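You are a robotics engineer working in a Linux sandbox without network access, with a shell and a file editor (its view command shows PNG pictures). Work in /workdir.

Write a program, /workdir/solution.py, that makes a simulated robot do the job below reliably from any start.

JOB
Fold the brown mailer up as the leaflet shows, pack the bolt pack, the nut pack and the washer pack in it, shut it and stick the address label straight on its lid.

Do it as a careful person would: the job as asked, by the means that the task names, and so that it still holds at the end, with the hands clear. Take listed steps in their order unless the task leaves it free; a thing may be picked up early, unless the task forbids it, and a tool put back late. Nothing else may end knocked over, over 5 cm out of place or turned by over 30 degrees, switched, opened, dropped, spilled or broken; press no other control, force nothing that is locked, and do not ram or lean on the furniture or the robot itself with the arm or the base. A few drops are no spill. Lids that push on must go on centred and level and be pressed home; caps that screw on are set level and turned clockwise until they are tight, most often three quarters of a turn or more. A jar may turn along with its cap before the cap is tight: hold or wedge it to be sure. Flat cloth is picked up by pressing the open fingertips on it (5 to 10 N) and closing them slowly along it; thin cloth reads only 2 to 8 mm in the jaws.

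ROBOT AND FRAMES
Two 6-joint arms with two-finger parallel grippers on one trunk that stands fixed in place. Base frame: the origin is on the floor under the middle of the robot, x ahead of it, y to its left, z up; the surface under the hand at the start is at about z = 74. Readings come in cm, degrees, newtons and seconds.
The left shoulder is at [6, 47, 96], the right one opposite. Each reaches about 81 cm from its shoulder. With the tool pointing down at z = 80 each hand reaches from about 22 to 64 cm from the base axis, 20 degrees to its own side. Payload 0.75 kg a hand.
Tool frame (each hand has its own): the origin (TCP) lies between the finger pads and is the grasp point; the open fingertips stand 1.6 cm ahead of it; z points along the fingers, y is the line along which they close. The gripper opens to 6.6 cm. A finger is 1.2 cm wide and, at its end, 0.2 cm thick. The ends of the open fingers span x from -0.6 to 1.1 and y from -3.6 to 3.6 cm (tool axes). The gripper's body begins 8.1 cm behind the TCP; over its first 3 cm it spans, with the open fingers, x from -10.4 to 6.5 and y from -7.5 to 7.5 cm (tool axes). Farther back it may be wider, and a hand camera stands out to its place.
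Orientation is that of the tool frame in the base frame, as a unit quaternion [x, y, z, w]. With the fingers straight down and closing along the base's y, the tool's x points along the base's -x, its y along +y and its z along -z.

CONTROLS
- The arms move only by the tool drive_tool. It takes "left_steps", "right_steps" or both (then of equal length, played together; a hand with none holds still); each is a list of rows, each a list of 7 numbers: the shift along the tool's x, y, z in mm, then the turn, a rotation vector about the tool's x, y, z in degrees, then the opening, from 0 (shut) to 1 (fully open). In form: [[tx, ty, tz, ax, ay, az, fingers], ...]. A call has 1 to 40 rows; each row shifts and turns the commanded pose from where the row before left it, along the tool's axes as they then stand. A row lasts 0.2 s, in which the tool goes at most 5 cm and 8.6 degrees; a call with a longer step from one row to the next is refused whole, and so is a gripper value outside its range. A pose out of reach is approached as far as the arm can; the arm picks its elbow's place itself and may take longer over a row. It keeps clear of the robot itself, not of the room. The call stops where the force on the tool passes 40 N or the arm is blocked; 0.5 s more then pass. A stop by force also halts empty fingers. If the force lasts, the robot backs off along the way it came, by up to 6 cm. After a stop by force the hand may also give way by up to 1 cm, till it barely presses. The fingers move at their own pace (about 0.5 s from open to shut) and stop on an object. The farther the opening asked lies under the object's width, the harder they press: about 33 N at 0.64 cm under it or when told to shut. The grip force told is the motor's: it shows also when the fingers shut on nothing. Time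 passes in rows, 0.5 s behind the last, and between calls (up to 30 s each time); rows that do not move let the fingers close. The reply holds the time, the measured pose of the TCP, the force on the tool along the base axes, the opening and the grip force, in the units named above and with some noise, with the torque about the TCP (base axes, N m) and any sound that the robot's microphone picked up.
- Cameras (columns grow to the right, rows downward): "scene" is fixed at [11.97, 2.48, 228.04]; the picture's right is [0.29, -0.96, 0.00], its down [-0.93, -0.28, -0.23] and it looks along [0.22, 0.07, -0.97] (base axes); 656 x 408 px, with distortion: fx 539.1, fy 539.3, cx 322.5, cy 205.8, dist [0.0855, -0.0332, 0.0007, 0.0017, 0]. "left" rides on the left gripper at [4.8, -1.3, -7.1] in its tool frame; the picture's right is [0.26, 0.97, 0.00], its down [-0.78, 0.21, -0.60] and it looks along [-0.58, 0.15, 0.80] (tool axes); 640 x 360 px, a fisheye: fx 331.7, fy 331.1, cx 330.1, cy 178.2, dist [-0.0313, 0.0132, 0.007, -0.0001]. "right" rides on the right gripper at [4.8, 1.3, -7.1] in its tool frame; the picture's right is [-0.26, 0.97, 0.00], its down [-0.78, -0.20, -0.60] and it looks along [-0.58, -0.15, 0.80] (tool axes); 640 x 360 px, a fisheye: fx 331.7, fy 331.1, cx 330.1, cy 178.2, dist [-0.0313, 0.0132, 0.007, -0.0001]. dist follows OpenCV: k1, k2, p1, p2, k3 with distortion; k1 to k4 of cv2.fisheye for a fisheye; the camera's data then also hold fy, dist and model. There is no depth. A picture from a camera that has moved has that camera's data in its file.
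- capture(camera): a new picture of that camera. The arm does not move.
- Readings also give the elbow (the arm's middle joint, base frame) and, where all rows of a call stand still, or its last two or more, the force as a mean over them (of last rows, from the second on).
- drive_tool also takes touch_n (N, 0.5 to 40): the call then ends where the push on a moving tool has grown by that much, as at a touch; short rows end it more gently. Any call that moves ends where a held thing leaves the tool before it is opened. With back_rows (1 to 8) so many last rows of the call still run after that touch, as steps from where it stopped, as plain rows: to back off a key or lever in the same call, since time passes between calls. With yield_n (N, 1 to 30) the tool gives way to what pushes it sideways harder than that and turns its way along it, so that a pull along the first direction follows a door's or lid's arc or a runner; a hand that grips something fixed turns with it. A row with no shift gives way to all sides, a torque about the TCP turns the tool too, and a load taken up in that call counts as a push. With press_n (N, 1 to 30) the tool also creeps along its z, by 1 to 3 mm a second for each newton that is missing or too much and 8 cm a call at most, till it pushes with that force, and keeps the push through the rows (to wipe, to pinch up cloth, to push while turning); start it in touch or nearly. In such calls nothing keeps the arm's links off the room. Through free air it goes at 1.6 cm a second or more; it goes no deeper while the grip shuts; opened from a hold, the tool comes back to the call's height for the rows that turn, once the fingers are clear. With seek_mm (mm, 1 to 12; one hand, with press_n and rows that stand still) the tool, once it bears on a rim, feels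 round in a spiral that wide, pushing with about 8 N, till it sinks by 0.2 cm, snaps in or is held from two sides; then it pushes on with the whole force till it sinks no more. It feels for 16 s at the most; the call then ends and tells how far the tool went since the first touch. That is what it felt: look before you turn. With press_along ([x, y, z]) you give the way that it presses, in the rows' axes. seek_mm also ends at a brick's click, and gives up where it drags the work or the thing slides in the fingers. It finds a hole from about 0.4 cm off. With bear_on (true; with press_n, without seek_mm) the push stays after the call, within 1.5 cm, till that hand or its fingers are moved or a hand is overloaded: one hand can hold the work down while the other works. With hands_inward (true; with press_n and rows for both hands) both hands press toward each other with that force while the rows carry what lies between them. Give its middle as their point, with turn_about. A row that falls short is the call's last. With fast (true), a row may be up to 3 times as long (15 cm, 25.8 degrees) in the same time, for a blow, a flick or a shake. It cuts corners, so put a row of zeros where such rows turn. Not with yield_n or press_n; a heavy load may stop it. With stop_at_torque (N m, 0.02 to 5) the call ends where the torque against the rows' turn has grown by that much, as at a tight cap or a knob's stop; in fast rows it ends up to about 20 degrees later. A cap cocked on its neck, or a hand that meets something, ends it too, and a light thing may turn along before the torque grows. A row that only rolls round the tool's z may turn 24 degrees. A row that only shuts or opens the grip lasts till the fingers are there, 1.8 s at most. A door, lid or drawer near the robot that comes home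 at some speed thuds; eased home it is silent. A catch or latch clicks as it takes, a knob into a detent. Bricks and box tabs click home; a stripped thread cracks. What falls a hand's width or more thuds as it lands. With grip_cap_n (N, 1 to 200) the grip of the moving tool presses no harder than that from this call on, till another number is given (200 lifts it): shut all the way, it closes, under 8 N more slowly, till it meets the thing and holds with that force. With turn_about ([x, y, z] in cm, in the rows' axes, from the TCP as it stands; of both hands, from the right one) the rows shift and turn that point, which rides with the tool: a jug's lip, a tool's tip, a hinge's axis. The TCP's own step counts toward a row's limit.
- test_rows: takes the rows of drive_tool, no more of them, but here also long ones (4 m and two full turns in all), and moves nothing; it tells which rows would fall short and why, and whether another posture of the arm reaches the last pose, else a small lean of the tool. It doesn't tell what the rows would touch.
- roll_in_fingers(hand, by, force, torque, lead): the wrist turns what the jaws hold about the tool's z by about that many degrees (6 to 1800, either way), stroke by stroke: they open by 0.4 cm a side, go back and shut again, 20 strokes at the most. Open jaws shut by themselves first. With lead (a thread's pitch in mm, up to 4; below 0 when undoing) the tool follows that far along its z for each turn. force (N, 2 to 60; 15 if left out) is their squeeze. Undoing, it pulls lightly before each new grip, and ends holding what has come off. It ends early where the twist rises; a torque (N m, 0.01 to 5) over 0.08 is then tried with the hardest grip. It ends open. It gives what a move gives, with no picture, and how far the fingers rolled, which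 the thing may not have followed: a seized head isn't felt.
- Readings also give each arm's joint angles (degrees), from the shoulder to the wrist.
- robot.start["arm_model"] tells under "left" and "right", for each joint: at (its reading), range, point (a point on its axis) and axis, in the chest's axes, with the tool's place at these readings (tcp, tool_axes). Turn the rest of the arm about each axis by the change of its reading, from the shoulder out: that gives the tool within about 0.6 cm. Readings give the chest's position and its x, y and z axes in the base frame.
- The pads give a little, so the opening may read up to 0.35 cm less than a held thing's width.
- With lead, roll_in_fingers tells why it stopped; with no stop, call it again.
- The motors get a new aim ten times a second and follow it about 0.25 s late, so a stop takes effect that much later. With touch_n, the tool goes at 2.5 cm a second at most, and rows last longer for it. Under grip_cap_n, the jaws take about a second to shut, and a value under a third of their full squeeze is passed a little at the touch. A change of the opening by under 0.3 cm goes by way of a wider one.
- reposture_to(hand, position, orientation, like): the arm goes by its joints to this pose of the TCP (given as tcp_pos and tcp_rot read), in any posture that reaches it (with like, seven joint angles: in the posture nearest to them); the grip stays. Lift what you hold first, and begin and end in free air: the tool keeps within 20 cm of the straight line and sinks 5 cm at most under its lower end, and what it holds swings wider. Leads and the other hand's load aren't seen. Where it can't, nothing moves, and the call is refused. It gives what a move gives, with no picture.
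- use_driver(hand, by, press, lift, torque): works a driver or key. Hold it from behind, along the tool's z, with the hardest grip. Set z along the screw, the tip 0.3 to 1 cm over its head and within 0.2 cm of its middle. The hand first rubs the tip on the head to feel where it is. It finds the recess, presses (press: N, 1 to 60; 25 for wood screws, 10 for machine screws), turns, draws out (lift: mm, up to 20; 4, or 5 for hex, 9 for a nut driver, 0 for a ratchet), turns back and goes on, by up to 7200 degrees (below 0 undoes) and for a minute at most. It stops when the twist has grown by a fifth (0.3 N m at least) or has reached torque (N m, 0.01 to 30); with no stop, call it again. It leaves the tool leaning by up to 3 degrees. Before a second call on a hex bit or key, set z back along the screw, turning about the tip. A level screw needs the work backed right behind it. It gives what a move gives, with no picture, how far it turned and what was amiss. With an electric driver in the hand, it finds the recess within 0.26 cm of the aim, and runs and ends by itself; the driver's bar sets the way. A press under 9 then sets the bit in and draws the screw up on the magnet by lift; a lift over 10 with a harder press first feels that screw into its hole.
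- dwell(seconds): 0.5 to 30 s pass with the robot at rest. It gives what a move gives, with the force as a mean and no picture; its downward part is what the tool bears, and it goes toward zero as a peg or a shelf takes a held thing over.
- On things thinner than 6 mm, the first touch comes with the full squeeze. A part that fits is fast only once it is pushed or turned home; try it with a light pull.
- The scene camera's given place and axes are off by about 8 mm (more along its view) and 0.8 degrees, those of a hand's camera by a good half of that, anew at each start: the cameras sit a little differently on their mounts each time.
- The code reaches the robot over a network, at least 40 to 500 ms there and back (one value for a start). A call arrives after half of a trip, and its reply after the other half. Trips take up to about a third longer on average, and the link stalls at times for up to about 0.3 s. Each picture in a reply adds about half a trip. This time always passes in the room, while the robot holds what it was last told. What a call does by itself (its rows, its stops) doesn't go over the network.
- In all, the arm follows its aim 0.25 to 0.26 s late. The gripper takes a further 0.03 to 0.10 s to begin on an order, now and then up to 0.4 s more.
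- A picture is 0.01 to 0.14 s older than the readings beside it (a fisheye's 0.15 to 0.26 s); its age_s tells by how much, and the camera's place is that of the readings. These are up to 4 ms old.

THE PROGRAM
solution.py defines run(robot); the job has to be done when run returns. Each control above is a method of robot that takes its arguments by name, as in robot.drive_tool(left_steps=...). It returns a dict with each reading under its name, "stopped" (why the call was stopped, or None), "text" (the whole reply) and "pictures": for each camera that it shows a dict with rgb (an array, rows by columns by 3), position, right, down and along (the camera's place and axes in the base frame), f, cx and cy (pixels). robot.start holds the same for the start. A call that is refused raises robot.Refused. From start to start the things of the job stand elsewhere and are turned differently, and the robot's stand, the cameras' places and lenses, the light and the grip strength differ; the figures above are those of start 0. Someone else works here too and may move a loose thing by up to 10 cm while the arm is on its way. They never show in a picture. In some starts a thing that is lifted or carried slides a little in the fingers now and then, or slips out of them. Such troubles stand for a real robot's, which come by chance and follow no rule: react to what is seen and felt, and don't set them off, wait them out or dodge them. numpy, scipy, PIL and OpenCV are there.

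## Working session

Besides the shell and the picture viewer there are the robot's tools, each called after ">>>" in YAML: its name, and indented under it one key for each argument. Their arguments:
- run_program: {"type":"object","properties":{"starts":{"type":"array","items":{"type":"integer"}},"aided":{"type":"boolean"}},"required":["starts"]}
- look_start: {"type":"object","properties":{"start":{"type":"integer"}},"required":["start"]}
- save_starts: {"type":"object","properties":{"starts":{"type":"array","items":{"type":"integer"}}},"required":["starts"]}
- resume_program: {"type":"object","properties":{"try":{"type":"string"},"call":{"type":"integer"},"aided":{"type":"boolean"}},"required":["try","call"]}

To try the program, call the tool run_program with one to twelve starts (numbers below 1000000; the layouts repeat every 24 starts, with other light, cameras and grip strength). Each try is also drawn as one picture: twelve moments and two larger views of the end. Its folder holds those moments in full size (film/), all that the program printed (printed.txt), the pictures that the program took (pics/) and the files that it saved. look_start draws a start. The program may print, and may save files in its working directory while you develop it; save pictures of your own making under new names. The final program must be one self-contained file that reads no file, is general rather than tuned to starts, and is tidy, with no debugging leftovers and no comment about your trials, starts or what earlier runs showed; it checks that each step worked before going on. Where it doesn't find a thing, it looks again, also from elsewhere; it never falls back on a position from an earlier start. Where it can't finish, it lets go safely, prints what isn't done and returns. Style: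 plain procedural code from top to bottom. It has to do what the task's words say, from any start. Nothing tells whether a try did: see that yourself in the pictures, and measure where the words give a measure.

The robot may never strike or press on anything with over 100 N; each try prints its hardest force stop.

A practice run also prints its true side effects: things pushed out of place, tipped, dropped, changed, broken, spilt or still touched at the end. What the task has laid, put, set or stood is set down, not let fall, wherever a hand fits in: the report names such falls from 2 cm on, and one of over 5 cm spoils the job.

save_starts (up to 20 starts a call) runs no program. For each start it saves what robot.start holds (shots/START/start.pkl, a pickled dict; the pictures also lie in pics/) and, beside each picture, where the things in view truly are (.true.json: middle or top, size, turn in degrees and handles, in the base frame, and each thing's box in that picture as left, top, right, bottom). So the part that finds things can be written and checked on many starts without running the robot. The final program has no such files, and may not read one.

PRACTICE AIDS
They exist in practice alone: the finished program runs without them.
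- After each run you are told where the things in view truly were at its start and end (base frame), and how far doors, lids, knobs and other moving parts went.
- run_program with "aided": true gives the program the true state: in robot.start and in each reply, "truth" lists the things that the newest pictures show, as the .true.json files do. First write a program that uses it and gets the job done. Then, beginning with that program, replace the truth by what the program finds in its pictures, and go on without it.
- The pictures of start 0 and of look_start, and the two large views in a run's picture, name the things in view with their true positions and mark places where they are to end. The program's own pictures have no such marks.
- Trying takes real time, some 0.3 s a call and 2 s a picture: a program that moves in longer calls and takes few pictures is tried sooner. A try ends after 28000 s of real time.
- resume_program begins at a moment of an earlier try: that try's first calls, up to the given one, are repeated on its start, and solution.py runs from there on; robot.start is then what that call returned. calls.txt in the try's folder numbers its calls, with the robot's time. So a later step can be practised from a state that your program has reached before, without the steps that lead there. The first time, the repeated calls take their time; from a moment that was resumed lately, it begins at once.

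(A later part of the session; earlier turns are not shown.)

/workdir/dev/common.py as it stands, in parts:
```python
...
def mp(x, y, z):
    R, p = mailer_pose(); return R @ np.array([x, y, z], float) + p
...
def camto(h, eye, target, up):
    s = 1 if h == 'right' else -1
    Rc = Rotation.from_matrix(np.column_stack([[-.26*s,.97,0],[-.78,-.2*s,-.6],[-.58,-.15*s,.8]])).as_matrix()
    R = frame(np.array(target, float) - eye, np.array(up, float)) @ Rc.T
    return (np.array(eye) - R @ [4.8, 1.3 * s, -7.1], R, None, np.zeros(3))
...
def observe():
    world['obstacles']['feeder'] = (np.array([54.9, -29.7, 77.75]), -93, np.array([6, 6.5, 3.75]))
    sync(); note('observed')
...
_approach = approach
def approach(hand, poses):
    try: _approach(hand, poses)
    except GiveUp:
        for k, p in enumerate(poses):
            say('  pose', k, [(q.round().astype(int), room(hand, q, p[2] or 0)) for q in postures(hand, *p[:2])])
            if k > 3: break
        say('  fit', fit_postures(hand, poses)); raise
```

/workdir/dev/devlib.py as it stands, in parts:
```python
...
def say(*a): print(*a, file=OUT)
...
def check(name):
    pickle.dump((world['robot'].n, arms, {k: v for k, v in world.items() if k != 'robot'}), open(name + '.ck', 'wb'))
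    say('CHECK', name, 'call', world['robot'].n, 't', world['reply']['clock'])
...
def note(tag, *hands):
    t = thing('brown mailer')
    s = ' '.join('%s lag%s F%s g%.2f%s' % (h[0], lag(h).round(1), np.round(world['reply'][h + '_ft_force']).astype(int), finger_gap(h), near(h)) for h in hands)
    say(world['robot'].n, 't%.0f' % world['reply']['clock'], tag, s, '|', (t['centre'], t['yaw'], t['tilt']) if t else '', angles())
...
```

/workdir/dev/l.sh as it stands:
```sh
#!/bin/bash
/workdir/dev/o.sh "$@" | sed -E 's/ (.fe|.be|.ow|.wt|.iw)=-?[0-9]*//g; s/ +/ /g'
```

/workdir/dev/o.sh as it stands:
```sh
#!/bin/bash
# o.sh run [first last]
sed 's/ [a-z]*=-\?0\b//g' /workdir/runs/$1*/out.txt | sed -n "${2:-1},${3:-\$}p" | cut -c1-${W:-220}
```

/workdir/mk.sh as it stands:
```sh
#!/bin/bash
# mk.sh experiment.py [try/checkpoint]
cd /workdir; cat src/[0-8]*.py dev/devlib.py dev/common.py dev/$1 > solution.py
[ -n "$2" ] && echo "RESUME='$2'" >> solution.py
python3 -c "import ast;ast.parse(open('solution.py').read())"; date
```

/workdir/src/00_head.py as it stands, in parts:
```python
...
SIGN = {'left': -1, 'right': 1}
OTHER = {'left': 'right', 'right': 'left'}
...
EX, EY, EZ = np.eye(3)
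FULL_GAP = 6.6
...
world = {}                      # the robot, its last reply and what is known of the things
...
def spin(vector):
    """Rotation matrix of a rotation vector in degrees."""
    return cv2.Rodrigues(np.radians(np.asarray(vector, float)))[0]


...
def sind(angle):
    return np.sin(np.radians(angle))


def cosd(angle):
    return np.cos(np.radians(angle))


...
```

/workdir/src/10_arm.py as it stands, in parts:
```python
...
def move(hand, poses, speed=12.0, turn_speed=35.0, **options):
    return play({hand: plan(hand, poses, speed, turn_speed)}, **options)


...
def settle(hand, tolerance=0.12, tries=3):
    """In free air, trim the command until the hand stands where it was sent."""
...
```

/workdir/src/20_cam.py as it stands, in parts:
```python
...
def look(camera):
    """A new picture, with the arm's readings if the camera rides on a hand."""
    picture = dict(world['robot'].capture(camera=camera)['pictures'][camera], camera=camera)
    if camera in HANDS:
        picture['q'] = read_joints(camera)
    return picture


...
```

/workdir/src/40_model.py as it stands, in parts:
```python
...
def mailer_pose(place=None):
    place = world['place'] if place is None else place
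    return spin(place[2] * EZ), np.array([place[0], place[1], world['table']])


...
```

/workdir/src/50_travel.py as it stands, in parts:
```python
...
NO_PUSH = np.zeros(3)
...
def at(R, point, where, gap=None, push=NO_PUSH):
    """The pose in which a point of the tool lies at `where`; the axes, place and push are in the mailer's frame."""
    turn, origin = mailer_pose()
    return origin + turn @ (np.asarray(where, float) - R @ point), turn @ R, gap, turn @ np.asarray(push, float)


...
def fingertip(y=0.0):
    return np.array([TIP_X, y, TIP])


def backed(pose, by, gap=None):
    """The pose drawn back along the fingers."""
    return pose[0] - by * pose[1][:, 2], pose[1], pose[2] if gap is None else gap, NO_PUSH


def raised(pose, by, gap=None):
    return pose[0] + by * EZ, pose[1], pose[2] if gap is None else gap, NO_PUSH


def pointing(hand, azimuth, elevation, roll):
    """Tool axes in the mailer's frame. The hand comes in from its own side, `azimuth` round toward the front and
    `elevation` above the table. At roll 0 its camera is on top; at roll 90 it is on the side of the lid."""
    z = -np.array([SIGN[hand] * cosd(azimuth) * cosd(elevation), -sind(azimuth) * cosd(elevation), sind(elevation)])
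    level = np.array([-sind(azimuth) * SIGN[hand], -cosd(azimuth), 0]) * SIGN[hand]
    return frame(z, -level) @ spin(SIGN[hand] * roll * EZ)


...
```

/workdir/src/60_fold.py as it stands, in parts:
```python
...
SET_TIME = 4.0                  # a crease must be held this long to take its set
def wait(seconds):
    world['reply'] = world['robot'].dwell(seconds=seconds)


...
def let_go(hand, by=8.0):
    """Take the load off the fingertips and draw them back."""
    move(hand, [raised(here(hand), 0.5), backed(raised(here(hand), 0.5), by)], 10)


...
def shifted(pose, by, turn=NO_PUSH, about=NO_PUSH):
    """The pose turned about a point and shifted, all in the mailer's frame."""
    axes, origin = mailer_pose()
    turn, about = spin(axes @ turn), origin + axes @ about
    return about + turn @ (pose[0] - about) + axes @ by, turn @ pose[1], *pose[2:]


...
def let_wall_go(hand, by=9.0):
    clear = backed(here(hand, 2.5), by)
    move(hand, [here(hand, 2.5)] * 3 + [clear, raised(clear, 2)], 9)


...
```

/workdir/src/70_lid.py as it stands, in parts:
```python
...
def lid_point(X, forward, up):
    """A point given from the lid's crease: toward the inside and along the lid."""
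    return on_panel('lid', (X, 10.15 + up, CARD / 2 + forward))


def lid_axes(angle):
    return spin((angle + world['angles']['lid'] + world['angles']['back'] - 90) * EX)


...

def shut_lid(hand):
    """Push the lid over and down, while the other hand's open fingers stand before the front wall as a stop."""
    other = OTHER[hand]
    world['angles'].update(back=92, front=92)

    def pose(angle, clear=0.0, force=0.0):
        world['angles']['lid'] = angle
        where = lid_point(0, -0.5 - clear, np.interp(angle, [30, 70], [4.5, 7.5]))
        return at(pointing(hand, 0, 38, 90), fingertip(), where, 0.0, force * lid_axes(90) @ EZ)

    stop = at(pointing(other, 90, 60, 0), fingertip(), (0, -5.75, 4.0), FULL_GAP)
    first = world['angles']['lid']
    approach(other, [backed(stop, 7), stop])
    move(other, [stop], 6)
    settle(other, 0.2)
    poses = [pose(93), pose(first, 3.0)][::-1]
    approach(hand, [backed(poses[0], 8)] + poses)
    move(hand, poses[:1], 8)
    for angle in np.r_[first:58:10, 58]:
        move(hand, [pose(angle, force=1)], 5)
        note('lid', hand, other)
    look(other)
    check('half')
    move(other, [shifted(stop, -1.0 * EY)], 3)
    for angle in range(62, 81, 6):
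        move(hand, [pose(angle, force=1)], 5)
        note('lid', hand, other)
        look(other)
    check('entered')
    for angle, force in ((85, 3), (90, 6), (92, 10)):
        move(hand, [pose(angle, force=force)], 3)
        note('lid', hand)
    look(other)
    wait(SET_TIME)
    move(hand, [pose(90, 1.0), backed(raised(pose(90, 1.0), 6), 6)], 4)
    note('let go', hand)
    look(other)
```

View /workdir/v/m.png

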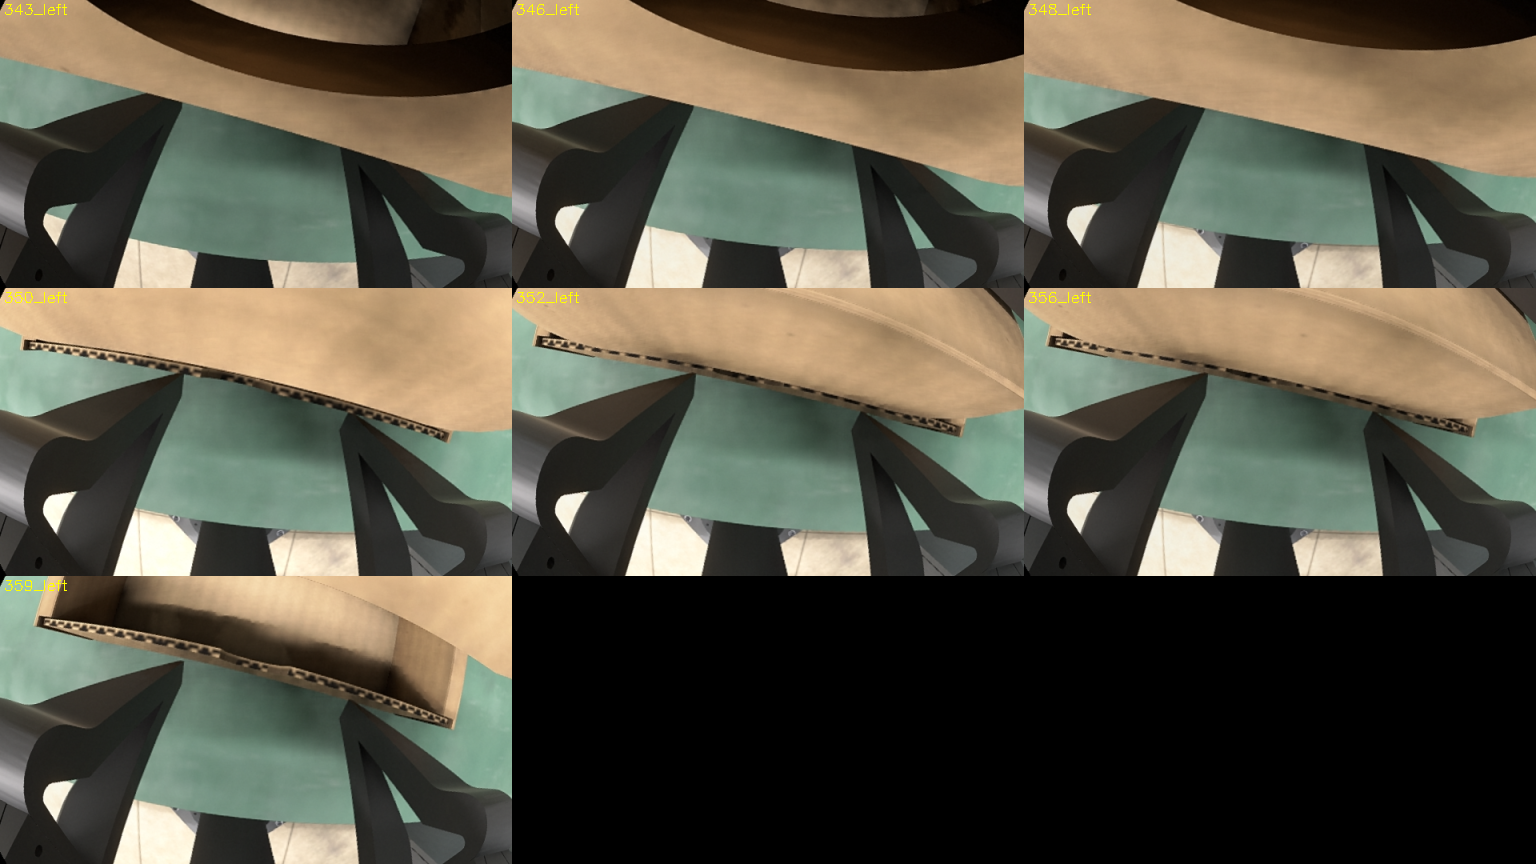

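View /workdir/runs/053_start20/film.png

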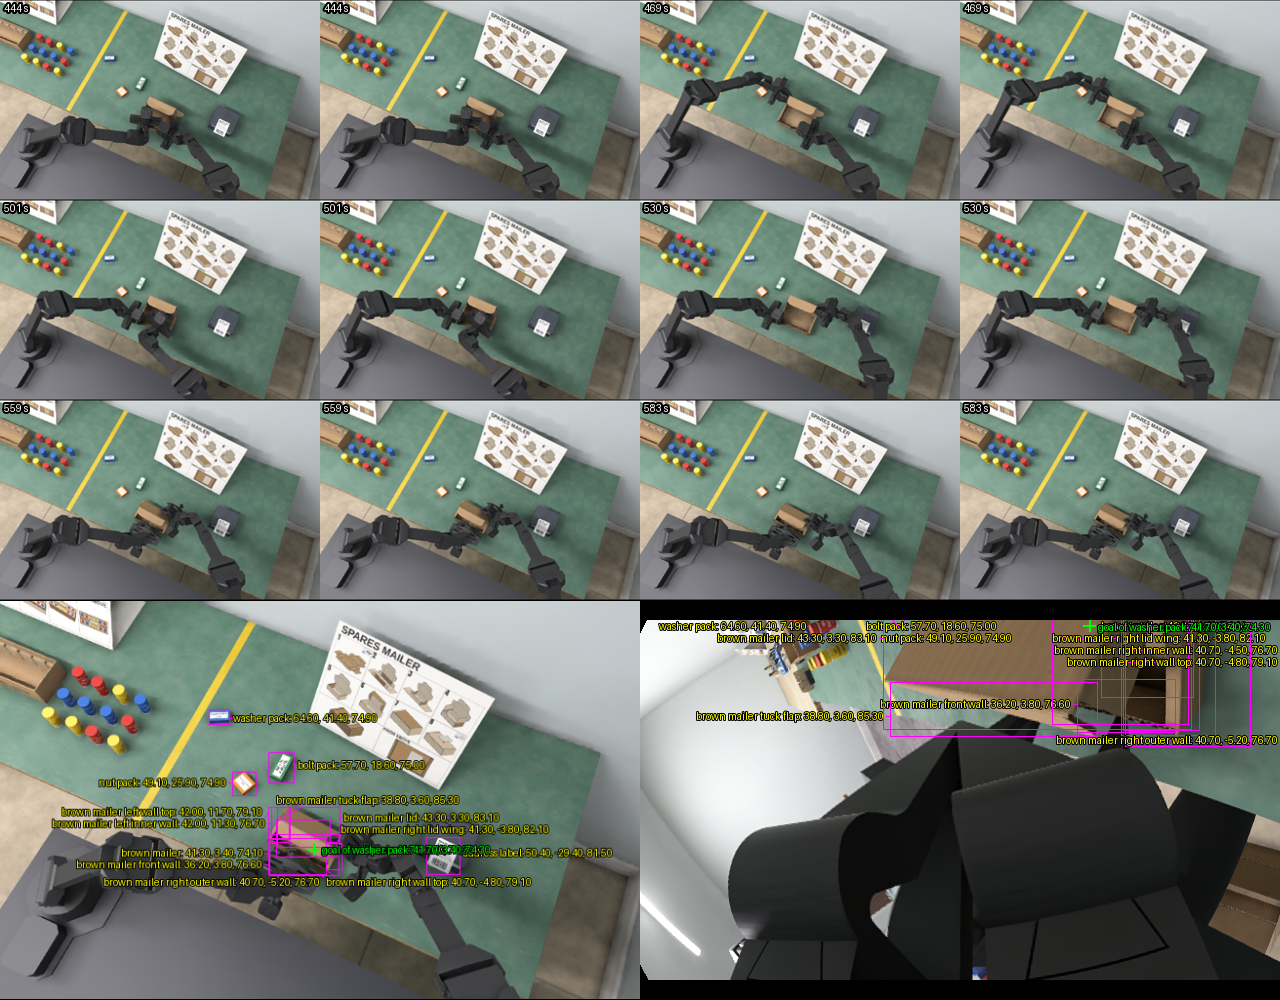

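```bash
cd /workdir; python3 - <<'E'
s=open('src/70_lid.py').read()
s=s[:s.index('def shut_lid')]+'''def shut_lid(hand):
    """With the fingertips astride the ridge between lid and flap, lead the lid down and the flap in; then press the lid home."""
    first = world['angles']['lid']

    def pose(angle, flap, gap=None, force=0.0):
        """The rear fingertip is on the lid; the front one on the flap, or as far off as the gap says."""
        world['angles'].update(lid=angle, back=np.interp(angle, [first, first + 8], [86, 92]))
        half = (180 - flap) / 2
        gap = gap or 4.6 * sind(half) + 0.3 / cosd(half)
        lean = np.interp(angle, [0, 60, 90], [-half, 60 - half, 10])
        R = spin(lean * EX) @ pointing(hand, 0, 50, 180)
        return at(R, fingertip(gap / 2 * np.sign(R[1, 1])), lid_point(0.5 * SIGN[hand], -0.2, 7.9), gap, -force * EZ)

    wide = shifted(pose(first, 103, 5.0), 1.0 * EY)
    arc = [pose(angle, 112, force=2) for angle in np.r_[first:60:10, 60, 66, 72]]
    home = [pose(76, 112, 5.0, 3), pose(84, 112, 5.5, 4), pose(90, 112, 5.5, 8), pose(91, 112, 5.5, 14)]
    world['angles'].update(lid=first, back=86)
    approach(hand, [backed(wide, 7), wide] + arc + home)
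    move(hand, [backed(wide, 2.5)], 8)
    settle(hand, 0.2)
    move(hand, [wide], 4)
    for step in arc:
        move(hand, [step], 4)
        note('lid', hand)
        look(OTHER[hand])
    check('entered')
    for step in home:
        move(hand, [step], 3)
        note('home', hand)
    look(OTHER[hand])
    wait(SET_TIME)
    let_go(hand)
    note('let go', hand)
    look(OTHER[hand])
'''
open('src/70_lid.py','w').write(s)
E
cat >> dev/common.py <<'E'
def watch(hand, eye, tgt):
    for up in ((0, 0, -1), (1, 0, 0), (-1, 0, 0), (0, 1, 0), (0, -1, 0)):
        try:
            _approach(hand, [camto(hand, mp(*eye), mp(*tgt), mailer_pose()[0] @ np.array(up, float))[:2] + (FULL_GAP, NO_PUSH)]); return look(hand)
        except GiveUp: pass
    say('no view')
E
cat > dev/e25.py <<'E'
def main(robot):
    observe(); let_wall_go('left'); observe(); watch('left', (-20, -8, 20), (0, 0, 2))
    shut_lid('right'); observe(); wait(5); observe()
E
./mk.sh e25.py 052_start20/wing2
```

```text
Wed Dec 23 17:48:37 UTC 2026
```

>>> resume_program:
  try: "052_start20"
  call: 261
  aided: true

```text
start 20: the program ran to its end; ended at 543 s after 5 calls; force stops 0; side effects: none; picture: runs/054_start20/film.png
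truly, at the start (base frame, cm): brown mailer middle [40.9, -0.7, 74.1], turned -88.0 degrees; bolt pack middle [57.6, 14.9, 75.0], turned 19.0 degrees; brown mailer inside top [41.3, -0.7, 74.3], turned -88.0 degrees; nut pack middle [45.2, 23.0, 74.9], turned 88.0 degrees; washer pack middle [64.6, 41.4, 74.9], turned 117.0 degrees; address label middle [50.4, -29.4, 81.5], turned -93.0 degrees; brown mailer right front ear middle [33.7, -11.4, 74.1], turned to -0.0 degrees (shut 90.0, open 0.0); brown mailer front wall middle [33.3, -0.9, 74.1], turned to 0.0 degrees (shut 90.0, open 0.0); brown mailer left front ear middle [33.1, 9.5, 74.1], turned to -0.0 degrees (shut 90.0, open 0.0); brown mailer right outer wall middle [41.2, -11.8, 74.1], turned to -0.0 degrees (shut 90.0, open 0.0); brown mailer left inner wall middle [40.4, 16.0, 74.1], turned to 0.0 degrees (shut 90.0, open 0.0); brown mailer left wall top middle [40.5, 13.2, 74.1], turned to -0.0 degrees (shut 90.0, open 0.0); brown mailer right wall top middle [41.3, -14.6, 74.1], turned to -0.0 degrees (shut 90.0, open 0.0); brown mailer left outer wall middle [40.6, 10.4, 74.1], turned to -0.0 degrees (shut 90.0, open 0.0); brown mailer right inner wall middle [41.3, -17.4, 74.1], turned to 0.0 degrees (shut 90.0, open 0.0); brown mailer right back ear middle [48.7, -11.0, 74.1], turned to 0.0 degrees (shut 90.0, open 0.0)
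truly, at the end (base frame, cm): brown mailer middle [42.3, 2.3, 74.1], turned -93.0 degrees; bolt pack middle [57.7, 18.6, 75.0], turned -1.0 degrees; brown mailer inside top [42.7, 2.3, 74.3], turned -93.0 degrees; nut pack middle [49.1, 25.9, 74.9], turned 66.0 degrees; washer pack middle [64.6, 41.4, 74.9], turned 117.0 degrees; address label middle [50.4, -29.4, 81.5], turned -93.0 degrees; brown mailer right lid wing middle [46.2, -5.1, 84.4], turned to 97.5 degrees (shut 90.0, open 0.0); brown mailer left wall top middle [42.8, 10.6, 79.1], turned to 93.5 degrees (shut 90.0, open 0.0); brown mailer left lid wing middle [47.1, 9.3, 84.4], turned to 98.2 degrees (shut 90.0, open 0.0); brown mailer right wall top middle [41.8, -5.9, 79.1], turned to 93.7 degrees (shut 90.0, open 0.0); brown mailer left front ear middle [39.8, 10.8, 76.6], turned to 89.4 degrees (shut 90.0, open 0.0); brown mailer left outer wall middle [42.8, 10.9, 76.7], turned to 89.4 degrees (shut 90.0, open 0.0); brown mailer left inner wall middle [42.8, 10.2, 76.7], turned to 85.6 degrees (shut 90.0, open 0.0); brown mailer right back ear middle [45.0, -6.1, 76.7], turned to 89.4 degrees (shut 90.0, open 0.0); brown mailer tuck flap middle [46.7, 2.1, 88.8], turned to 102.6 degrees (shut 90.0, open 0.0); brown mailer right outer wall middle [41.8, -6.2, 76.7], turned to 89.4 degrees (shut 90.0, open 0.0)
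truly, parts that move: brown mailer right front ear turns from 90 (shut) to 0 (open) degrees: -0 at the start, -0 to -0 on the way, -0 at the end; brown mailer front wall turns from 90 (shut) to 0 (open) degrees: 0 at the start, 0 to 88.5 on the way, 88.5 at the end; brown mailer left front ear turns from 90 (shut) to 0 (open) degrees: -0 at the start, -0 to 89.4 on the way, 89.4 at the end; brown mailer right outer wall turns from 90 (shut) to 0 (open) degrees: -0 at the start, -0 to 89.4 on the way, 89.4 at the end; brown mailer left inner wall turns from 90 (shut) to 0 (open) degrees: 0 at the start, 0 to 91.5 on the way, 85.6 at the end; brown mailer left wall top turns from 90 (shut) to 0 (open) degrees: -0 at the start, -0 to 93.5 on the way, 93.5 at the end; brown mailer right wall top turns from 90 (shut) to 0 (open) degrees: -0 at the start, -0 to 93.7 on the way, 93.7 at the end; brown mailer left outer wall turns from 90 (shut) to 0 (open) degrees: -0 at the start, -0 to 89.4 on the way, 89.4 at the end
 "solution.py", line 1329, in approach
    try: _approach(hand, poses)
         ~~~~~~~~~^^^^^^^^^^^^^
  File "solution.py", line 754, in approach
    raise GiveUp('the %s hand finds no way to %s' % (hand, np.round(poses[0][0], 1)))
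<run_path>.GiveUp: the right hand finds no way to [52.2 -4.  93.9]
```

```bash
cd /workdir; dev/l.sh 054 | cut -c1-220
```

```text
261 t532 observed | ([42.6, 1.6, 74.2], -90.0, 1) fw=88 bw=85 llw=98 rlw=98
262 t535 observed | ([42.3, 2.3, 74.1], -93.0, 0) tf=103 llw=98 rlw=98
 pose 0 []
 pose 1 []
 pose 2 []
 pose 3 [(array([ 38, 53, 49, 47, 71, -54]), (np.float64(-0.7412521870762478), 'flap')), (array([ 38, 53, 49, -133, -71, 126]), (np.float64(-0.7412509106753299), 'flap'))]
 pose 4 [(array([ 40, 45, 64, 44, 58, -62]), (np.float64(-0.8069224690159292), 'flap')), (array([ 40, 45, 64, -136, -58, 118]), (np.float64(-0.8069233694074164), 'flap'))]
 fit []
Traceback (most recent call last):
 File "solution.py", line 1264, in run
 try: main(px)
 ~~~~^^^^
 File "solution.py", line 1343, in main
 shut_lid('right'); observe(); wait(5); observe()
 ~~~~~~~~^^^^^^^^^
 File "solution.py", line 1191, in shut_lid
 approach(hand, [backed(wide, 7), wide] + arc + home)
 ~~~~~~~~^^^^^^^^^^^^^^^^^^^^^^^^^^^^^^^^^^^^^^^^^^^^
 File "solution.py", line 1329, in approach
 try: _approach(hand, poses)
 ~~~~~~~~~^^^^^^^^^^^^^
 File "solution.py", line 754, in approach
 raise GiveUp('the %s hand finds no way to %s' % (hand, np.round(poses[0][0], 1)))
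<run_path>.GiveUp: the right hand finds no way to [52.2 -4. 93.9]
```

```bash
cd /workdir; python3 - <<'E'
s=open('src/70_lid.py').read()
a=s.index('    def pose(angle, flap, gap=None, force=0.0):'); b=s.index("    world['angles'].update(lid=first, back=86)")
s=s[:a]+'''    def pose(angle, gap=2.9, force=0.0):
        """The rear fingertip is on the lid; the front one on the flap, unless the gap is wider."""
        world['angles'].update(lid=angle, back=np.interp(angle, [first, first + 8], [86, 92]))
        lean = np.interp(angle, [0, 20, 66, 90], [-5, -5, 26, 10])
        R = spin(lean * EX) @ pointing(hand, 0, 45, 180)
        behind = 2.6 * sind(22 + min(angle, 66) - np.interp(angle, [0, 20, 66], [-5, -5, 26])) / sind(68)
        return at(R, fingertip(gap / 2 * np.sign(R[1, 1])), lid_point(0.5 * SIGN[hand], -0.2, 10.2 - behind), gap, -force * EZ)

    wide = shifted(pose(first, 5.5), 1.0 * EY + 0.3 * EZ)
    arc = [pose(angle, force=2) for angle in np.r_[first:60:10, 60, 66, 72]]
    home = [pose(76, 5.0, 3), pose(84, 5.5, 4), pose(90, 5.5, 8), pose(91, 5.5, 14)]
'''+s[b:]
open('src/70_lid.py','w').write(s)
E
cat dev/dry.py | head -40; cat dev/tmp.py | head -6
./mk.sh e25.py 052_start20/wing2
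```

```text
# kinematic dry run: dry.py eN.py x0 [angles]
import sys
exec(open('/workdir/dev/opt.py').read()); exec(open('/workdir/dev/'+sys.argv[1]).read()); DRY=True
world['place'][0]=float(sys.argv[2])
if len(sys.argv)>3: world['angles'].update(eval(sys.argv[3]))
import inspect
def play(routes,**o):
    for h,route in routes.items():
        worst={}
        for q,op,_ in route:
            c,r=arm_balls(h,q,op*FULL_GAP); oc,orr=arm_balls(OTHER[h],arms[OTHER[h]]['aim'],arms[OTHER[h]]['opening']*FULL_GAP)
            d=panel_distances(c); d['table']=c[:,2]-74
            for v in d.values(): v[TIP_BALLS]=99
            m,y,hf=world['obstacles']['trunk']; d['TRUNK']=np.linalg.norm(np.maximum(np.abs(c-m)-hf,0),axis=1)
            m,y,hf=world['obstacles']['feeder']; d['FEEDER']=np.linalg.norm(np.maximum(np.abs(c-m)-hf,0),axis=1)
            d['OTHER']=np.min(np.linalg.norm(c[:,None]-oc,axis=2)-orr,axis=1)
            for n,v in d.items(): worst[n]=min(worst.get(n,99),np.min(v-r))
        Q=np.array([q for q,_,_ in route]); who=[f.function for f in inspect.stack()[1:6] if f.function not in('reposture','move','<module>','main')]
        bad=' '.join('%s %.1f'%(n,v) for n,v in sorted(worst.items(),key=lambda t:t[1]) if v<(3.2 if n in('TRUNK',) else 1.5 if n in('OTHER','FEEDER') else 0.7))
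        if bad or who[-1] in sys.argv[4:] or (np.abs(Q[:,4]).min()<12 and who[0]!='swing_to'): print(h[0],who[0],who[-1],len(route),Q[-1].round().astype(int),'q4min %d'%np.abs(Q[:,4]).min(),bad)
        world['rows']=world.get('rows',0)+len(route)+3
        arms[h].update(aim=route[-1][0],opening=route[-1][1],push=route[-1][2])
def reposture(h,q):
    play({h:[(arms[h]['aim']+k*(q-arms[h]['aim']),arms[h]['opening'],NO_PUSH) for k in np.linspace(0,1,8)]})
def nothing(*a,**k): pass
settle=wait=note=check=look=observe=nothing
def finger_gap(h): return arms[h]['opening']*FULL_GAP+0.7
def joints(h): return arms[h]['aim']
def lag(h): return np.zeros(3)
def expect(**k): world['angles'].update(k)
main(None); print('time',world['rows']*.2)
def main(robot):
    world['angles'].update({k: 90 for k in CREASES if k not in ('lid', 'flap', 'left wing', 'right wing')}); world['place'][1] = 1.5
    del world['obstacles']['feeder']; world['obstacles']['feeder'] = (np.array([45,-32,77.75]),0,np.array([20,8,3.75]))
    arms["right"].update(short=0, opening=0); arms["right"]["aim"]=best_q("right", wall_grip("right","front",90))
    carry('right', 'front', np.array([42., 2.5, -90.])); turn_wall('right', 'front', 89, 12); observe(); check('moved')
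    fold_flap('left', 152); expect(flap=90); observe(); check('flap')
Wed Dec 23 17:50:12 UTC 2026
```

>>> resume_program:
  try: "052_start20"
  call: 261
  aided: true

```text
start 20: the program ran to its end; ended at 577 s after 37 calls; force stops 0; side effects: sp box lid is still touched; picture: runs/055_start20/film.png
truly, at the start (base frame, cm): brown mailer middle [40.9, -0.7, 74.1], turned -88.0 degrees; bolt pack middle [57.6, 14.9, 75.0], turned 19.0 degrees; brown mailer inside top [41.3, -0.7, 74.3], turned -88.0 degrees; nut pack middle [45.2, 23.0, 74.9], turned 88.0 degrees; washer pack middle [64.6, 41.4, 74.9], turned 117.0 degrees; address label middle [50.4, -29.4, 81.5], turned -93.0 degrees; brown mailer right front ear middle [33.7, -11.4, 74.1], turned to -0.0 degrees (shut 90.0, open 0.0); brown mailer front wall middle [33.3, -0.9, 74.1], turned to 0.0 degrees (shut 90.0, open 0.0); brown mailer left front ear middle [33.1, 9.5, 74.1], turned to -0.0 degrees (shut 90.0, open 0.0); brown mailer right outer wall middle [41.2, -11.8, 74.1], turned to -0.0 degrees (shut 90.0, open 0.0); brown mailer left inner wall middle [40.4, 16.0, 74.1], turned to 0.0 degrees (shut 90.0, open 0.0); brown mailer left wall top middle [40.5, 13.2, 74.1], turned to -0.0 degrees (shut 90.0, open 0.0); brown mailer right wall top middle [41.3, -14.6, 74.1], turned to -0.0 degrees (shut 90.0, open 0.0); brown mailer left outer wall middle [40.6, 10.4, 74.1], turned to -0.0 degrees (shut 90.0, open 0.0); brown mailer right inner wall middle [41.3, -17.4, 74.1], turned to 0.0 degrees (shut 90.0, open 0.0); brown mailer right back ear middle [48.7, -11.0, 74.1], turned to 0.0 degrees (shut 90.0, open 0.0)
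truly, at the end (base frame, cm): brown mailer middle [34.6, 0.3, 74.1], turned -85.0 degrees; bolt pack middle [57.7, 18.6, 75.0], turned -1.0 degrees; brown mailer inside top [35.0, 0.4, 74.3], turned -85.0 degrees; nut pack middle [49.1, 25.9, 74.9], turned 66.0 degrees; washer pack middle [64.6, 41.4, 74.9], turned 117.0 degrees; address label middle [50.4, -29.4, 81.5], turned -93.0 degrees; brown mailer right lid wing middle [37.2, -6.7, 83.6], turned to 97.5 degrees (shut 90.0, open 0.0); brown mailer tuck flap middle [35.2, 0.3, 87.8], turned to 102.9 degrees (shut 90.0, open 0.0); brown mailer lid middle [38.3, 0.6, 84.0], turned to 13.1 degrees (shut 90.0, open 0.0); brown mailer right wall top middle [35.2, -7.9, 79.1], turned to 93.6 degrees (shut 90.0, open 0.0); brown mailer right inner wall middle [35.2, -7.5, 76.7], turned to 85.6 degrees (shut 90.0, open 0.0); brown mailer left lid wing middle [36.0, 7.7, 83.6], turned to 98.1 degrees (shut 90.0, open 0.0); brown mailer right outer wall middle [35.3, -8.3, 76.7], turned to 89.4 degrees (shut 90.0, open 0.0); brown mailer right front ear middle [32.3, -8.1, 76.6], turned to 89.4 degrees (shut 90.0, open 0.0); brown mailer back wall middle [39.7, 0.7, 76.7], turned to 91.5 degrees (shut 90.0, open 0.0); brown mailer front wall middle [29.4, -0.1, 76.6], turned to 88.5 degrees (shut 90.0, open 0.0)
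truly, parts that move: brown mailer right front ear turns from 90 (shut) to 0 (open) degrees: -0 at the start, -0 to 89.4 on the way, 89.4 at the end; brown mailer front wall turns from 90 (shut) to 0 (open) degrees: 0 at the start, 0 to 88.5 on the way, 88.5 at the end; brown mailer left front ear turns from 90 (shut) to 0 (open) degrees: -0 at the start, -0 to 89.4 on the way, 89.4 at the end; brown mailer right outer wall turns from 90 (shut) to 0 (open) degrees: -0 at the start, -0 to 89.5 on the way, 89.4 at the end; brown mailer left inner wall turns from 90 (shut) to 0 (open) degrees: 0 at the start, 0 to 91.5 on the way, 85.7 at the end; brown mailer left wall top turns from 90 (shut) to 0 (open) degrees: -0 at the start, -0 to 93.5 on the way, 93.5 at the end; brown mailer right wall top turns from 90 (shut) to 0 (open) degrees: -0 at the start, -0 to 93.7 on the way, 93.6 at the end; brown mailer left outer wall turns from 90 (shut) to 0 (open) degrees: -0 at the start, -0 to 89.4 on the way, 89.4 at the end
```

```bash
cd /workdir; dev/l.sh 055 | cut -c1-220
```

```text
261 t532 observed | ([42.6, 1.6, 74.2], -90.0, 1) fw=88 bw=85 llw=98 rlw=98
262 t535 observed | ([42.6, 2.2, 74.1], -93.0, 0) tf=103 llw=98 rlw=98
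272 t550 lid r lag[-0.1 -0.1 -0.1] F[-8 -7 2] g2.92 | ([42.5, 2.3, 74.2], -94.0, 0) bw=85 l=1 tf=120 llw=98 rlw=98
274 t552 lid r lag[ 0.4 -0.4 -0.3] F[12 10 0] g2.94 | ([41.0, 2.3, 74.1], -94.0, 0) bw=85 l=6 tf=126 llw=98 rlw=98
276 t553 lid r lag[ 0.4 -0.3 0. ] F[10 8 0] g2.94 | ([40.0, 2.4, 74.1], -94.0, 0) bw=86 l=7 tf=131 llw=98 rlw=98
278 t554 lid r lag[ 0.5 -0.3 0. ] F[8 7 0] g2.94 | ([39.8, 2.4, 74.1], -94.0, 0) bw=90 l=8 tf=139 llw=98 rlw=98
280 t556 lid r lag[ 0.3 -0.3 -0. ] F[8 6 0] g2.97 | ([38.6, 2.4, 74.1], -93.0, 0) bw=91 l=6 tf=142 llw=98 rlw=98
282 t557 lid r lag[ 0.5 -0.3 0.4] F[6 5 0] g2.97 | ([38.2, 2.5, 74.1], -93.0, 0) bw=92 l=10 tf=140 llw=98 rlw=98
284 t558 lid r lag[0.3 0.2 0.8] F[ 0 -2 7] g3.02 | ([38.3, 2.8, 74.1], -92.0, 0) fw=88 bw=92 l=22 tf=140 llw=98 rlw=99
286 t559 lid r lag[0.1 0.3 1. ] F[-1 0 8] g3.08 | ([38.3, 2.9, 74.1], -90.0, 0) fw=88 bw=92 l=30 tf=141 llw=98 rlw=100
288 t560 lid r lag[0.6 0.3 1.5] F[-5 -6 11] g3.13 | ([38.3, 2.9, 74.1], -89.0, 0) fw=88 bw=92 l=30 tf=143 llw=98 rlw=101
CHECK entered call 289 t 560.5
290 t562 home r lag[ 0.7 -0. 0.7] F[1 1 6] g5.16 | ([36.9, 2.9, 74.1], -90.0, 0) fw=88 bw=92 l=18 tf=111 llw=98 rlw=98
291 t563 home r lag[1.3 0.1 1.8] F[-5 -8 17] g5.64 BODY lid 0.2 | ([36.9, 2.9, 74.5], -90.0, 4) fw=88 bw=92 l=21 tf=110 llw=98 rlw=98
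292 t564 home r lag[1.6 0.2 2.6] F[-6 -9 25] g5.70 BODY lid -0.5 | ([36.8, 2.8, 74.8], -89.0, 7) fw=88 bw=92 l=22 tf=110 llw=98 rlw=98
293 t565 home r lag[1.8 0.2 2.7] F[-6 -9 31] g5.75 BODY lid -0.4 | ([36.8, 2.8, 75.1], -88.0, 10) fw=88 bw=92 l=25 tf=110 llw=98 rlw=98
296 t571 let go r lag[0. 0.2 0. ] F[ 5 6 -5] g5.56 | ([34.6, 0.4, 74.1], -85.0, 0) bw=92 l=13 tf=103 llw=98 rlw=98
297 t571 observed | ([34.6, 0.4, 74.1], -85.0, 0) bw=92 l=13 tf=103 llw=98 rlw=98
298 t577 observed | ([34.6, 0.3, 74.1], -85.0, 0) bw=92 l=13 tf=103 llw=98 rlw=98
```

```bash
cd /workdir; python3 - <<'E'
s=open('src/70_lid.py').read()
s=s[:s.index('def shut_lid')]+'''def shut_lid(hand):
    """Pinch the flap to the lid and turn both down by that grip; let the flap spring open inside the front wall and press the lid home."""
    first = world['angles']['lid']

    def pose(angle, lean, gap, force, behind=2.6):
        """The rear fingertip is on the lid."""
        world['angles'].update(lid=angle, back=np.interp(angle, [first, first + 8], [86, 92]))
        R = spin(lean * EX) @ pointing(hand, 0, 42, 180)
        return at(R, fingertip(max(gap, 0.7) / 2 * np.sign(R[1, 1])), lid_point(0.5 * SIGN[hand], -0.2, 10 - behind), gap, -force * EZ)

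    arc = [pose(angle, angle, 0.0, 6) for angle in np.r_[first + 8:55:12, 55]]
    loose = [pose(58, 52, 1.2, 4), pose(62, 45, 2.0, 4), pose(66, 38, 2.6, 4), pose(70, 33, 3.0, 4)]
    home = [pose(74, 25, 5.0, 4), pose(83, 15, 5.8, 5), pose(90, 10, 5.8, 8), pose(91, 10, 5.8, 14)]
    world['angles'].update(lid=first, back=86)
    wide = shifted(pose(first, -10, FULL_GAP, 0), 1.0 * EY)
    closing = [pose(first, -10, 4.5, 0), pose(first, -8, 2.5, 0), pose(first, -4, 1.0, 0), pose(first, -3, 0.0, 0)]
    approach(hand, [backed(wide, 7), wide] + closing + arc + loose + home)
    move(hand, [backed(wide, 2.5)], 8)
    settle(hand, 0.2)
    move(hand, [wide], 4)
    for step in closing + arc + loose:
        move(hand, [step] * 2, 4, 25)
        note('lid', hand)
    look(OTHER[hand])
    check('entered')
    for step in home:
        move(hand, [step], 3)
        note('home', hand)
    look(OTHER[hand])
    wait(SET_TIME)
    let_go(hand)
    note('let go', hand)
    look(OTHER[hand])
'''
open('src/70_lid.py','w').write(s)
E
./mk.sh e25.py 052_start20/wing2
```

```text
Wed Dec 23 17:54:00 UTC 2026
```

>>> resume_program:
  try: "052_start20"
  call: 261
  aided: true

```text
start 20: the program ran to its end; ended at 588 s after 34 calls; force stops 0; side effects: sp box lid is still touched; picture: runs/056_start20/film.png
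truly, at the start (base frame, cm): brown mailer middle [40.9, -0.7, 74.1], turned -88.0 degrees; bolt pack middle [57.6, 14.9, 75.0], turned 19.0 degrees; brown mailer inside top [41.3, -0.7, 74.3], turned -88.0 degrees; nut pack middle [45.2, 23.0, 74.9], turned 88.0 degrees; washer pack middle [64.6, 41.4, 74.9], turned 117.0 degrees; address label middle [50.4, -29.4, 81.5], turned -93.0 degrees; brown mailer right front ear middle [33.7, -11.4, 74.1], turned to -0.0 degrees (shut 90.0, open 0.0); brown mailer front wall middle [33.3, -0.9, 74.1], turned to 0.0 degrees (shut 90.0, open 0.0); brown mailer left front ear middle [33.1, 9.5, 74.1], turned to -0.0 degrees (shut 90.0, open 0.0); brown mailer right outer wall middle [41.2, -11.8, 74.1], turned to -0.0 degrees (shut 90.0, open 0.0); brown mailer left inner wall middle [40.4, 16.0, 74.1], turned to 0.0 degrees (shut 90.0, open 0.0); brown mailer left wall top middle [40.5, 13.2, 74.1], turned to -0.0 degrees (shut 90.0, open 0.0); brown mailer right wall top middle [41.3, -14.6, 74.1], turned to -0.0 degrees (shut 90.0, open 0.0); brown mailer left outer wall middle [40.6, 10.4, 74.1], turned to -0.0 degrees (shut 90.0, open 0.0); brown mailer right inner wall middle [41.3, -17.4, 74.1], turned to 0.0 degrees (shut 90.0, open 0.0); brown mailer right back ear middle [48.7, -11.0, 74.1], turned to 0.0 degrees (shut 90.0, open 0.0)
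truly, at the end (base frame, cm): brown mailer middle [34.9, 0.0, 74.1], turned -81.0 degrees; bolt pack middle [57.7, 18.6, 75.0], turned -1.0 degrees; brown mailer inside top [35.3, 0.1, 74.3], turned -81.0 degrees; nut pack middle [49.1, 25.9, 74.9], turned 66.0 degrees; washer pack middle [64.6, 41.4, 74.9], turned 117.0 degrees; address label middle [50.4, -29.4, 81.5], turned -93.0 degrees; brown mailer right lid wing middle [37.7, -7.0, 83.3], turned to 93.8 degrees (shut 90.0, open 0.0); brown mailer tuck flap middle [34.7, 0.0, 87.3], turned to 103.8 degrees (shut 90.0, open 0.0); brown mailer lid middle [38.2, 0.6, 83.8], turned to 19.0 degrees (shut 90.0, open 0.0); brown mailer right wall top middle [36.3, -8.1, 79.1], turned to 94.9 degrees (shut 90.0, open 0.0); brown mailer right inner wall middle [36.2, -7.8, 76.7], turned to 84.3 degrees (shut 90.0, open 0.0); brown mailer right outer wall middle [36.3, -8.5, 76.7], turned to 89.5 degrees (shut 90.0, open 0.0); brown mailer right front ear middle [33.3, -8.6, 76.6], turned to 89.4 degrees (shut 90.0, open 0.0); brown mailer left lid wing middle [35.3, 7.4, 83.3], turned to 98.1 degrees (shut 90.0, open 0.0); brown mailer back wall middle [40.0, 0.8, 76.7], turned to 91.5 degrees (shut 90.0, open 0.0); brown mailer front wall middle [29.8, -0.8, 76.6], turned to 88.5 degrees (shut 90.0, open 0.0)
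truly, parts that move: brown mailer right front ear turns from 90 (shut) to 0 (open) degrees: -0 at the start, -0 to 89.4 on the way, 89.4 at the end; brown mailer front wall turns from 90 (shut) to 0 (open) degrees: 0 at the start, 0 to 88.5 on the way, 88.5 at the end; brown mailer left front ear turns from 90 (shut) to 0 (open) degrees: -0 at the start, -0 to 89.4 on the way, 89.4 at the end; brown mailer right outer wall turns from 90 (shut) to 0 (open) degrees: -0 at the start, -0 to 89.5 on the way, 89.5 at the end; brown mailer left inner wall turns from 90 (shut) to 0 (open) degrees: 0 at the start, 0 to 91.5 on the way, 85.7 at the end; brown mailer left wall top turns from 90 (shut) to 0 (open) degrees: -0 at the start, -0 to 93.5 on the way, 93.4 at the end; brown mailer right wall top turns from 90 (shut) to 0 (open) degrees: -0 at the start, -0 to 96.3 on the way, 94.9 at the end; brown mailer left outer wall turns from 90 (shut) to 0 (open) degrees: -0 at the start, -0 to 89.4 on the way, 89.4 at the end
```

```bash
cd /workdir; dev/l.sh 056 | cut -c1-220
```

```text
261 t532 observed | ([42.6, 1.6, 74.2], -90.0, 1) fw=88 bw=85 llw=98 rlw=98
262 t535 observed | ([42.6, 2.2, 74.1], -93.0, 0) tf=103 llw=98 rlw=98
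273 t555 lid r lag[-0.1 0.2 0.2] F[-11 -7 2] g4.56 | ([42.4, 2.3, 74.2], -93.0, 1) bw=85 tf=103 llw=98 rlw=98
274 t556 lid r lag[-0.4 0.4 -0.1] F[-11 -9 1] g4.02 | ([40.0, 2.5, 75.7], -93.0, 13) bw=85 l=-1 tf=120 llw=98 rlw=98
275 t557 lid r lag[-0.3 0.4 -0.2] F[ 8 7 -4] g4.02 | ([41.4, 2.5, 75.1], -93.0, 10) bw=85 l=-1 tf=120 llw=98 rlw=98
276 t558 lid r lag[-0.2 0.3 -0.3] F[12 9 -3] g4.02 | ([41.4, 2.4, 75.1], -93.0, 11) bw=85 l=-1 tf=122 llw=98 rlw=98
277 t559 lid r lag[-0.2 0.2 -0. ] F[8 6 1] g4.02 | ([41.3, 2.2, 74.2], -93.0, 0) bw=85 l=-1 tf=123 llw=98 rlw=98
278 t562 lid r lag[-0.6 -0.1 -1.3] F[5 4 1] g0.76 | ([40.7, 2.2, 74.8], -95.0, 6) bw=88 l=7 tf=172 llw=98 rlw=84
279 t563 lid r lag[-0.3 -0.2 -1. ] F[7 6 0] g0.73 | ([40.7, 2.0, 74.7], -94.0, 5) bw=92 l=17 tf=172 llw=98 rlw=82
280 t564 lid r lag[-0.4 -0.2 -1.1] F[2 2 6] g0.73 | ([39.9, 1.9, 74.4], -93.0, 2) fw=88 bw=92 l=32 tf=172 llw=98 rlw=82
281 t566 lid r lag[-0.1 0.1 0.4] F[ 0 -1 14] g1.00 | ([39.9, 2.2, 74.7], -92.0, 6) fw=88 bw=92 l=36 tf=172 llw=98 rlw=82
282 t568 lid r lag[-0.2 -0.1 0. ] F[1 0 4] g1.54 | ([38.1, 2.2, 74.2], -88.0, 1) fw=88 bw=92 l=35 tf=168 llw=98 rlw=81
283 t569 lid r lag[-0.5 0.3 -0.2] F[-2 -2 0] g2.94 | ([38.1, 2.5, 74.2], -89.0, 0) fw=88 bw=92 l=35 tf=130 llw=98 rlw=82
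284 t570 lid r lag[-0. 0.3 0.5] F[ 0 -2 2] g2.97 | ([38.1, 2.5, 74.2], -89.0, 1) fw=88 bw=92 l=31 tf=128 llw=98 rlw=82
285 t572 lid r lag[-0.2 0.3 0.5] F[-3 -4 7] g3.27 | ([37.2, 2.7, 74.2], -89.0, 0) fw=88 bw=92 l=27 tf=109 llw=98 rlw=86
CHECK entered call 286 t 571.5
287 t573 home r lag[0.1 0.4 0.7] F[-4 -5 8] g5.13 | ([37.1, 2.8, 74.2], -89.0, 0) fw=88 bw=92 l=25 tf=106 llw=98 rlw=87
288 t574 home r lag[0.9 0.6 1.8] F[-6 -6 18] g5.99 BODY lid -0.3 | ([37.1, 2.8, 74.5], -87.0, 4) fw=88 bw=92 l=26 tf=106 llw=98 rlw=89
289 t575 home r lag[1.4 0.6 2.6] F[-5 -7 24] g6.05 BODY lid -0.5 | ([37.0, 2.7, 75.2], -84.0, 12) fw=88 bw=92 l=32 tf=107 llw=98 rlw=91
290 t576 home r lag[1.5 0.6 2.6] F[-7 -7 28] g6.10 BODY lid -0.5 | ([37.0, 2.6, 75.4], -84.0, 14) fw=88 bw=92 l=35 tf=107 llw=98 rlw=91
293 t582 let go r lag[-0.1 0.2 -0.3] F[ 4 6 -5] g5.83 | ([35.0, 0.0, 74.2], -81.0, 0) bw=92 l=19 tf=104 llw=98 rlw=94
294 t582 observed | ([35.0, 0.0, 74.2], -81.0, 0) fw=88 bw=92 l=19 tf=104 llw=98 rlw=94
295 t588 observed | ([34.9, 0.0, 74.1], -81.0, 0) fw=88 bw=92 l=19 tf=104 llw=98 rlw=94
```

```bash
cd /workdir; python3 - <<'E'
s=open('src/70_lid.py').read()
s=s[:s.index('def shut_lid')]+'''def shut_lid(hand):
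    """Push the lid over and down, while the other hand's open fingers bear on the top of a side wall."""
    other = OTHER[hand]
    world['angles'].update(back=88)

    def pose(angle, clear=0.0, force=0.0):
        world['angles']['lid'] = angle
        where = lid_point(-1.0 * SIGN[hand], -0.5 - clear, np.interp(angle, [30, 70], [6.0, 7.5]))
        return at(pointing(hand, 0, 42, 90), fingertip(), where, 0.0, force * lid_axes(90) @ EZ)

    def pin(z, force=0.0):
        return at(pointing(other, 0, 68, 0), fingertip(), (8.25 * SIGN[other], -0.3, z), 5.5, -force * EZ)

    first = world['angles']['lid']
    approach(other, [backed(pin(6.5), 6), pin(5.3)])
    move(other, [pin(6.3)], 6)
    settle(other, 0.12)
    look(other)
    move(other, [pin(5.4), pin(5.4, 15)], 2)
    note('pinned', other)
    look(other)
    poses = [pose(93), pose(first, 3.0)][::-1]
    approach(hand, [backed(poses[0], 8)] + poses)
    move(hand, poses[:1], 8)
    world['angles'].update(back=92)
    for angle in np.r_[first:58:10, 58, 64, 70, 78]:
        move(hand, [pose(angle, force=2)], 5)
        note('lid', hand, other)
    look(other)
    check('entered')
    for angle, force in ((85, 3), (90, 6), (92, 12)):
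        move(hand, [pose(angle, force=force)], 3)
        note('lid', hand)
    look(other)
    wait(SET_TIME)
    move(hand, [pose(90, 1.0), backed(raised(pose(90, 1.0), 6), 6)], 4)
    note('let go', hand)
    let_go(other)
    look(other)
'''
open('src/70_lid.py','w').write(s)
E
cat > dev/e25.py <<'E'
def main(robot):
    observe(); let_wall_go('left'); observe()
    shut_lid('right'); observe(); wait(5); observe()
E
./mk.sh e25.py 052_start20/wing2
```

```text
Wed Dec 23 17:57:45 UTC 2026
```

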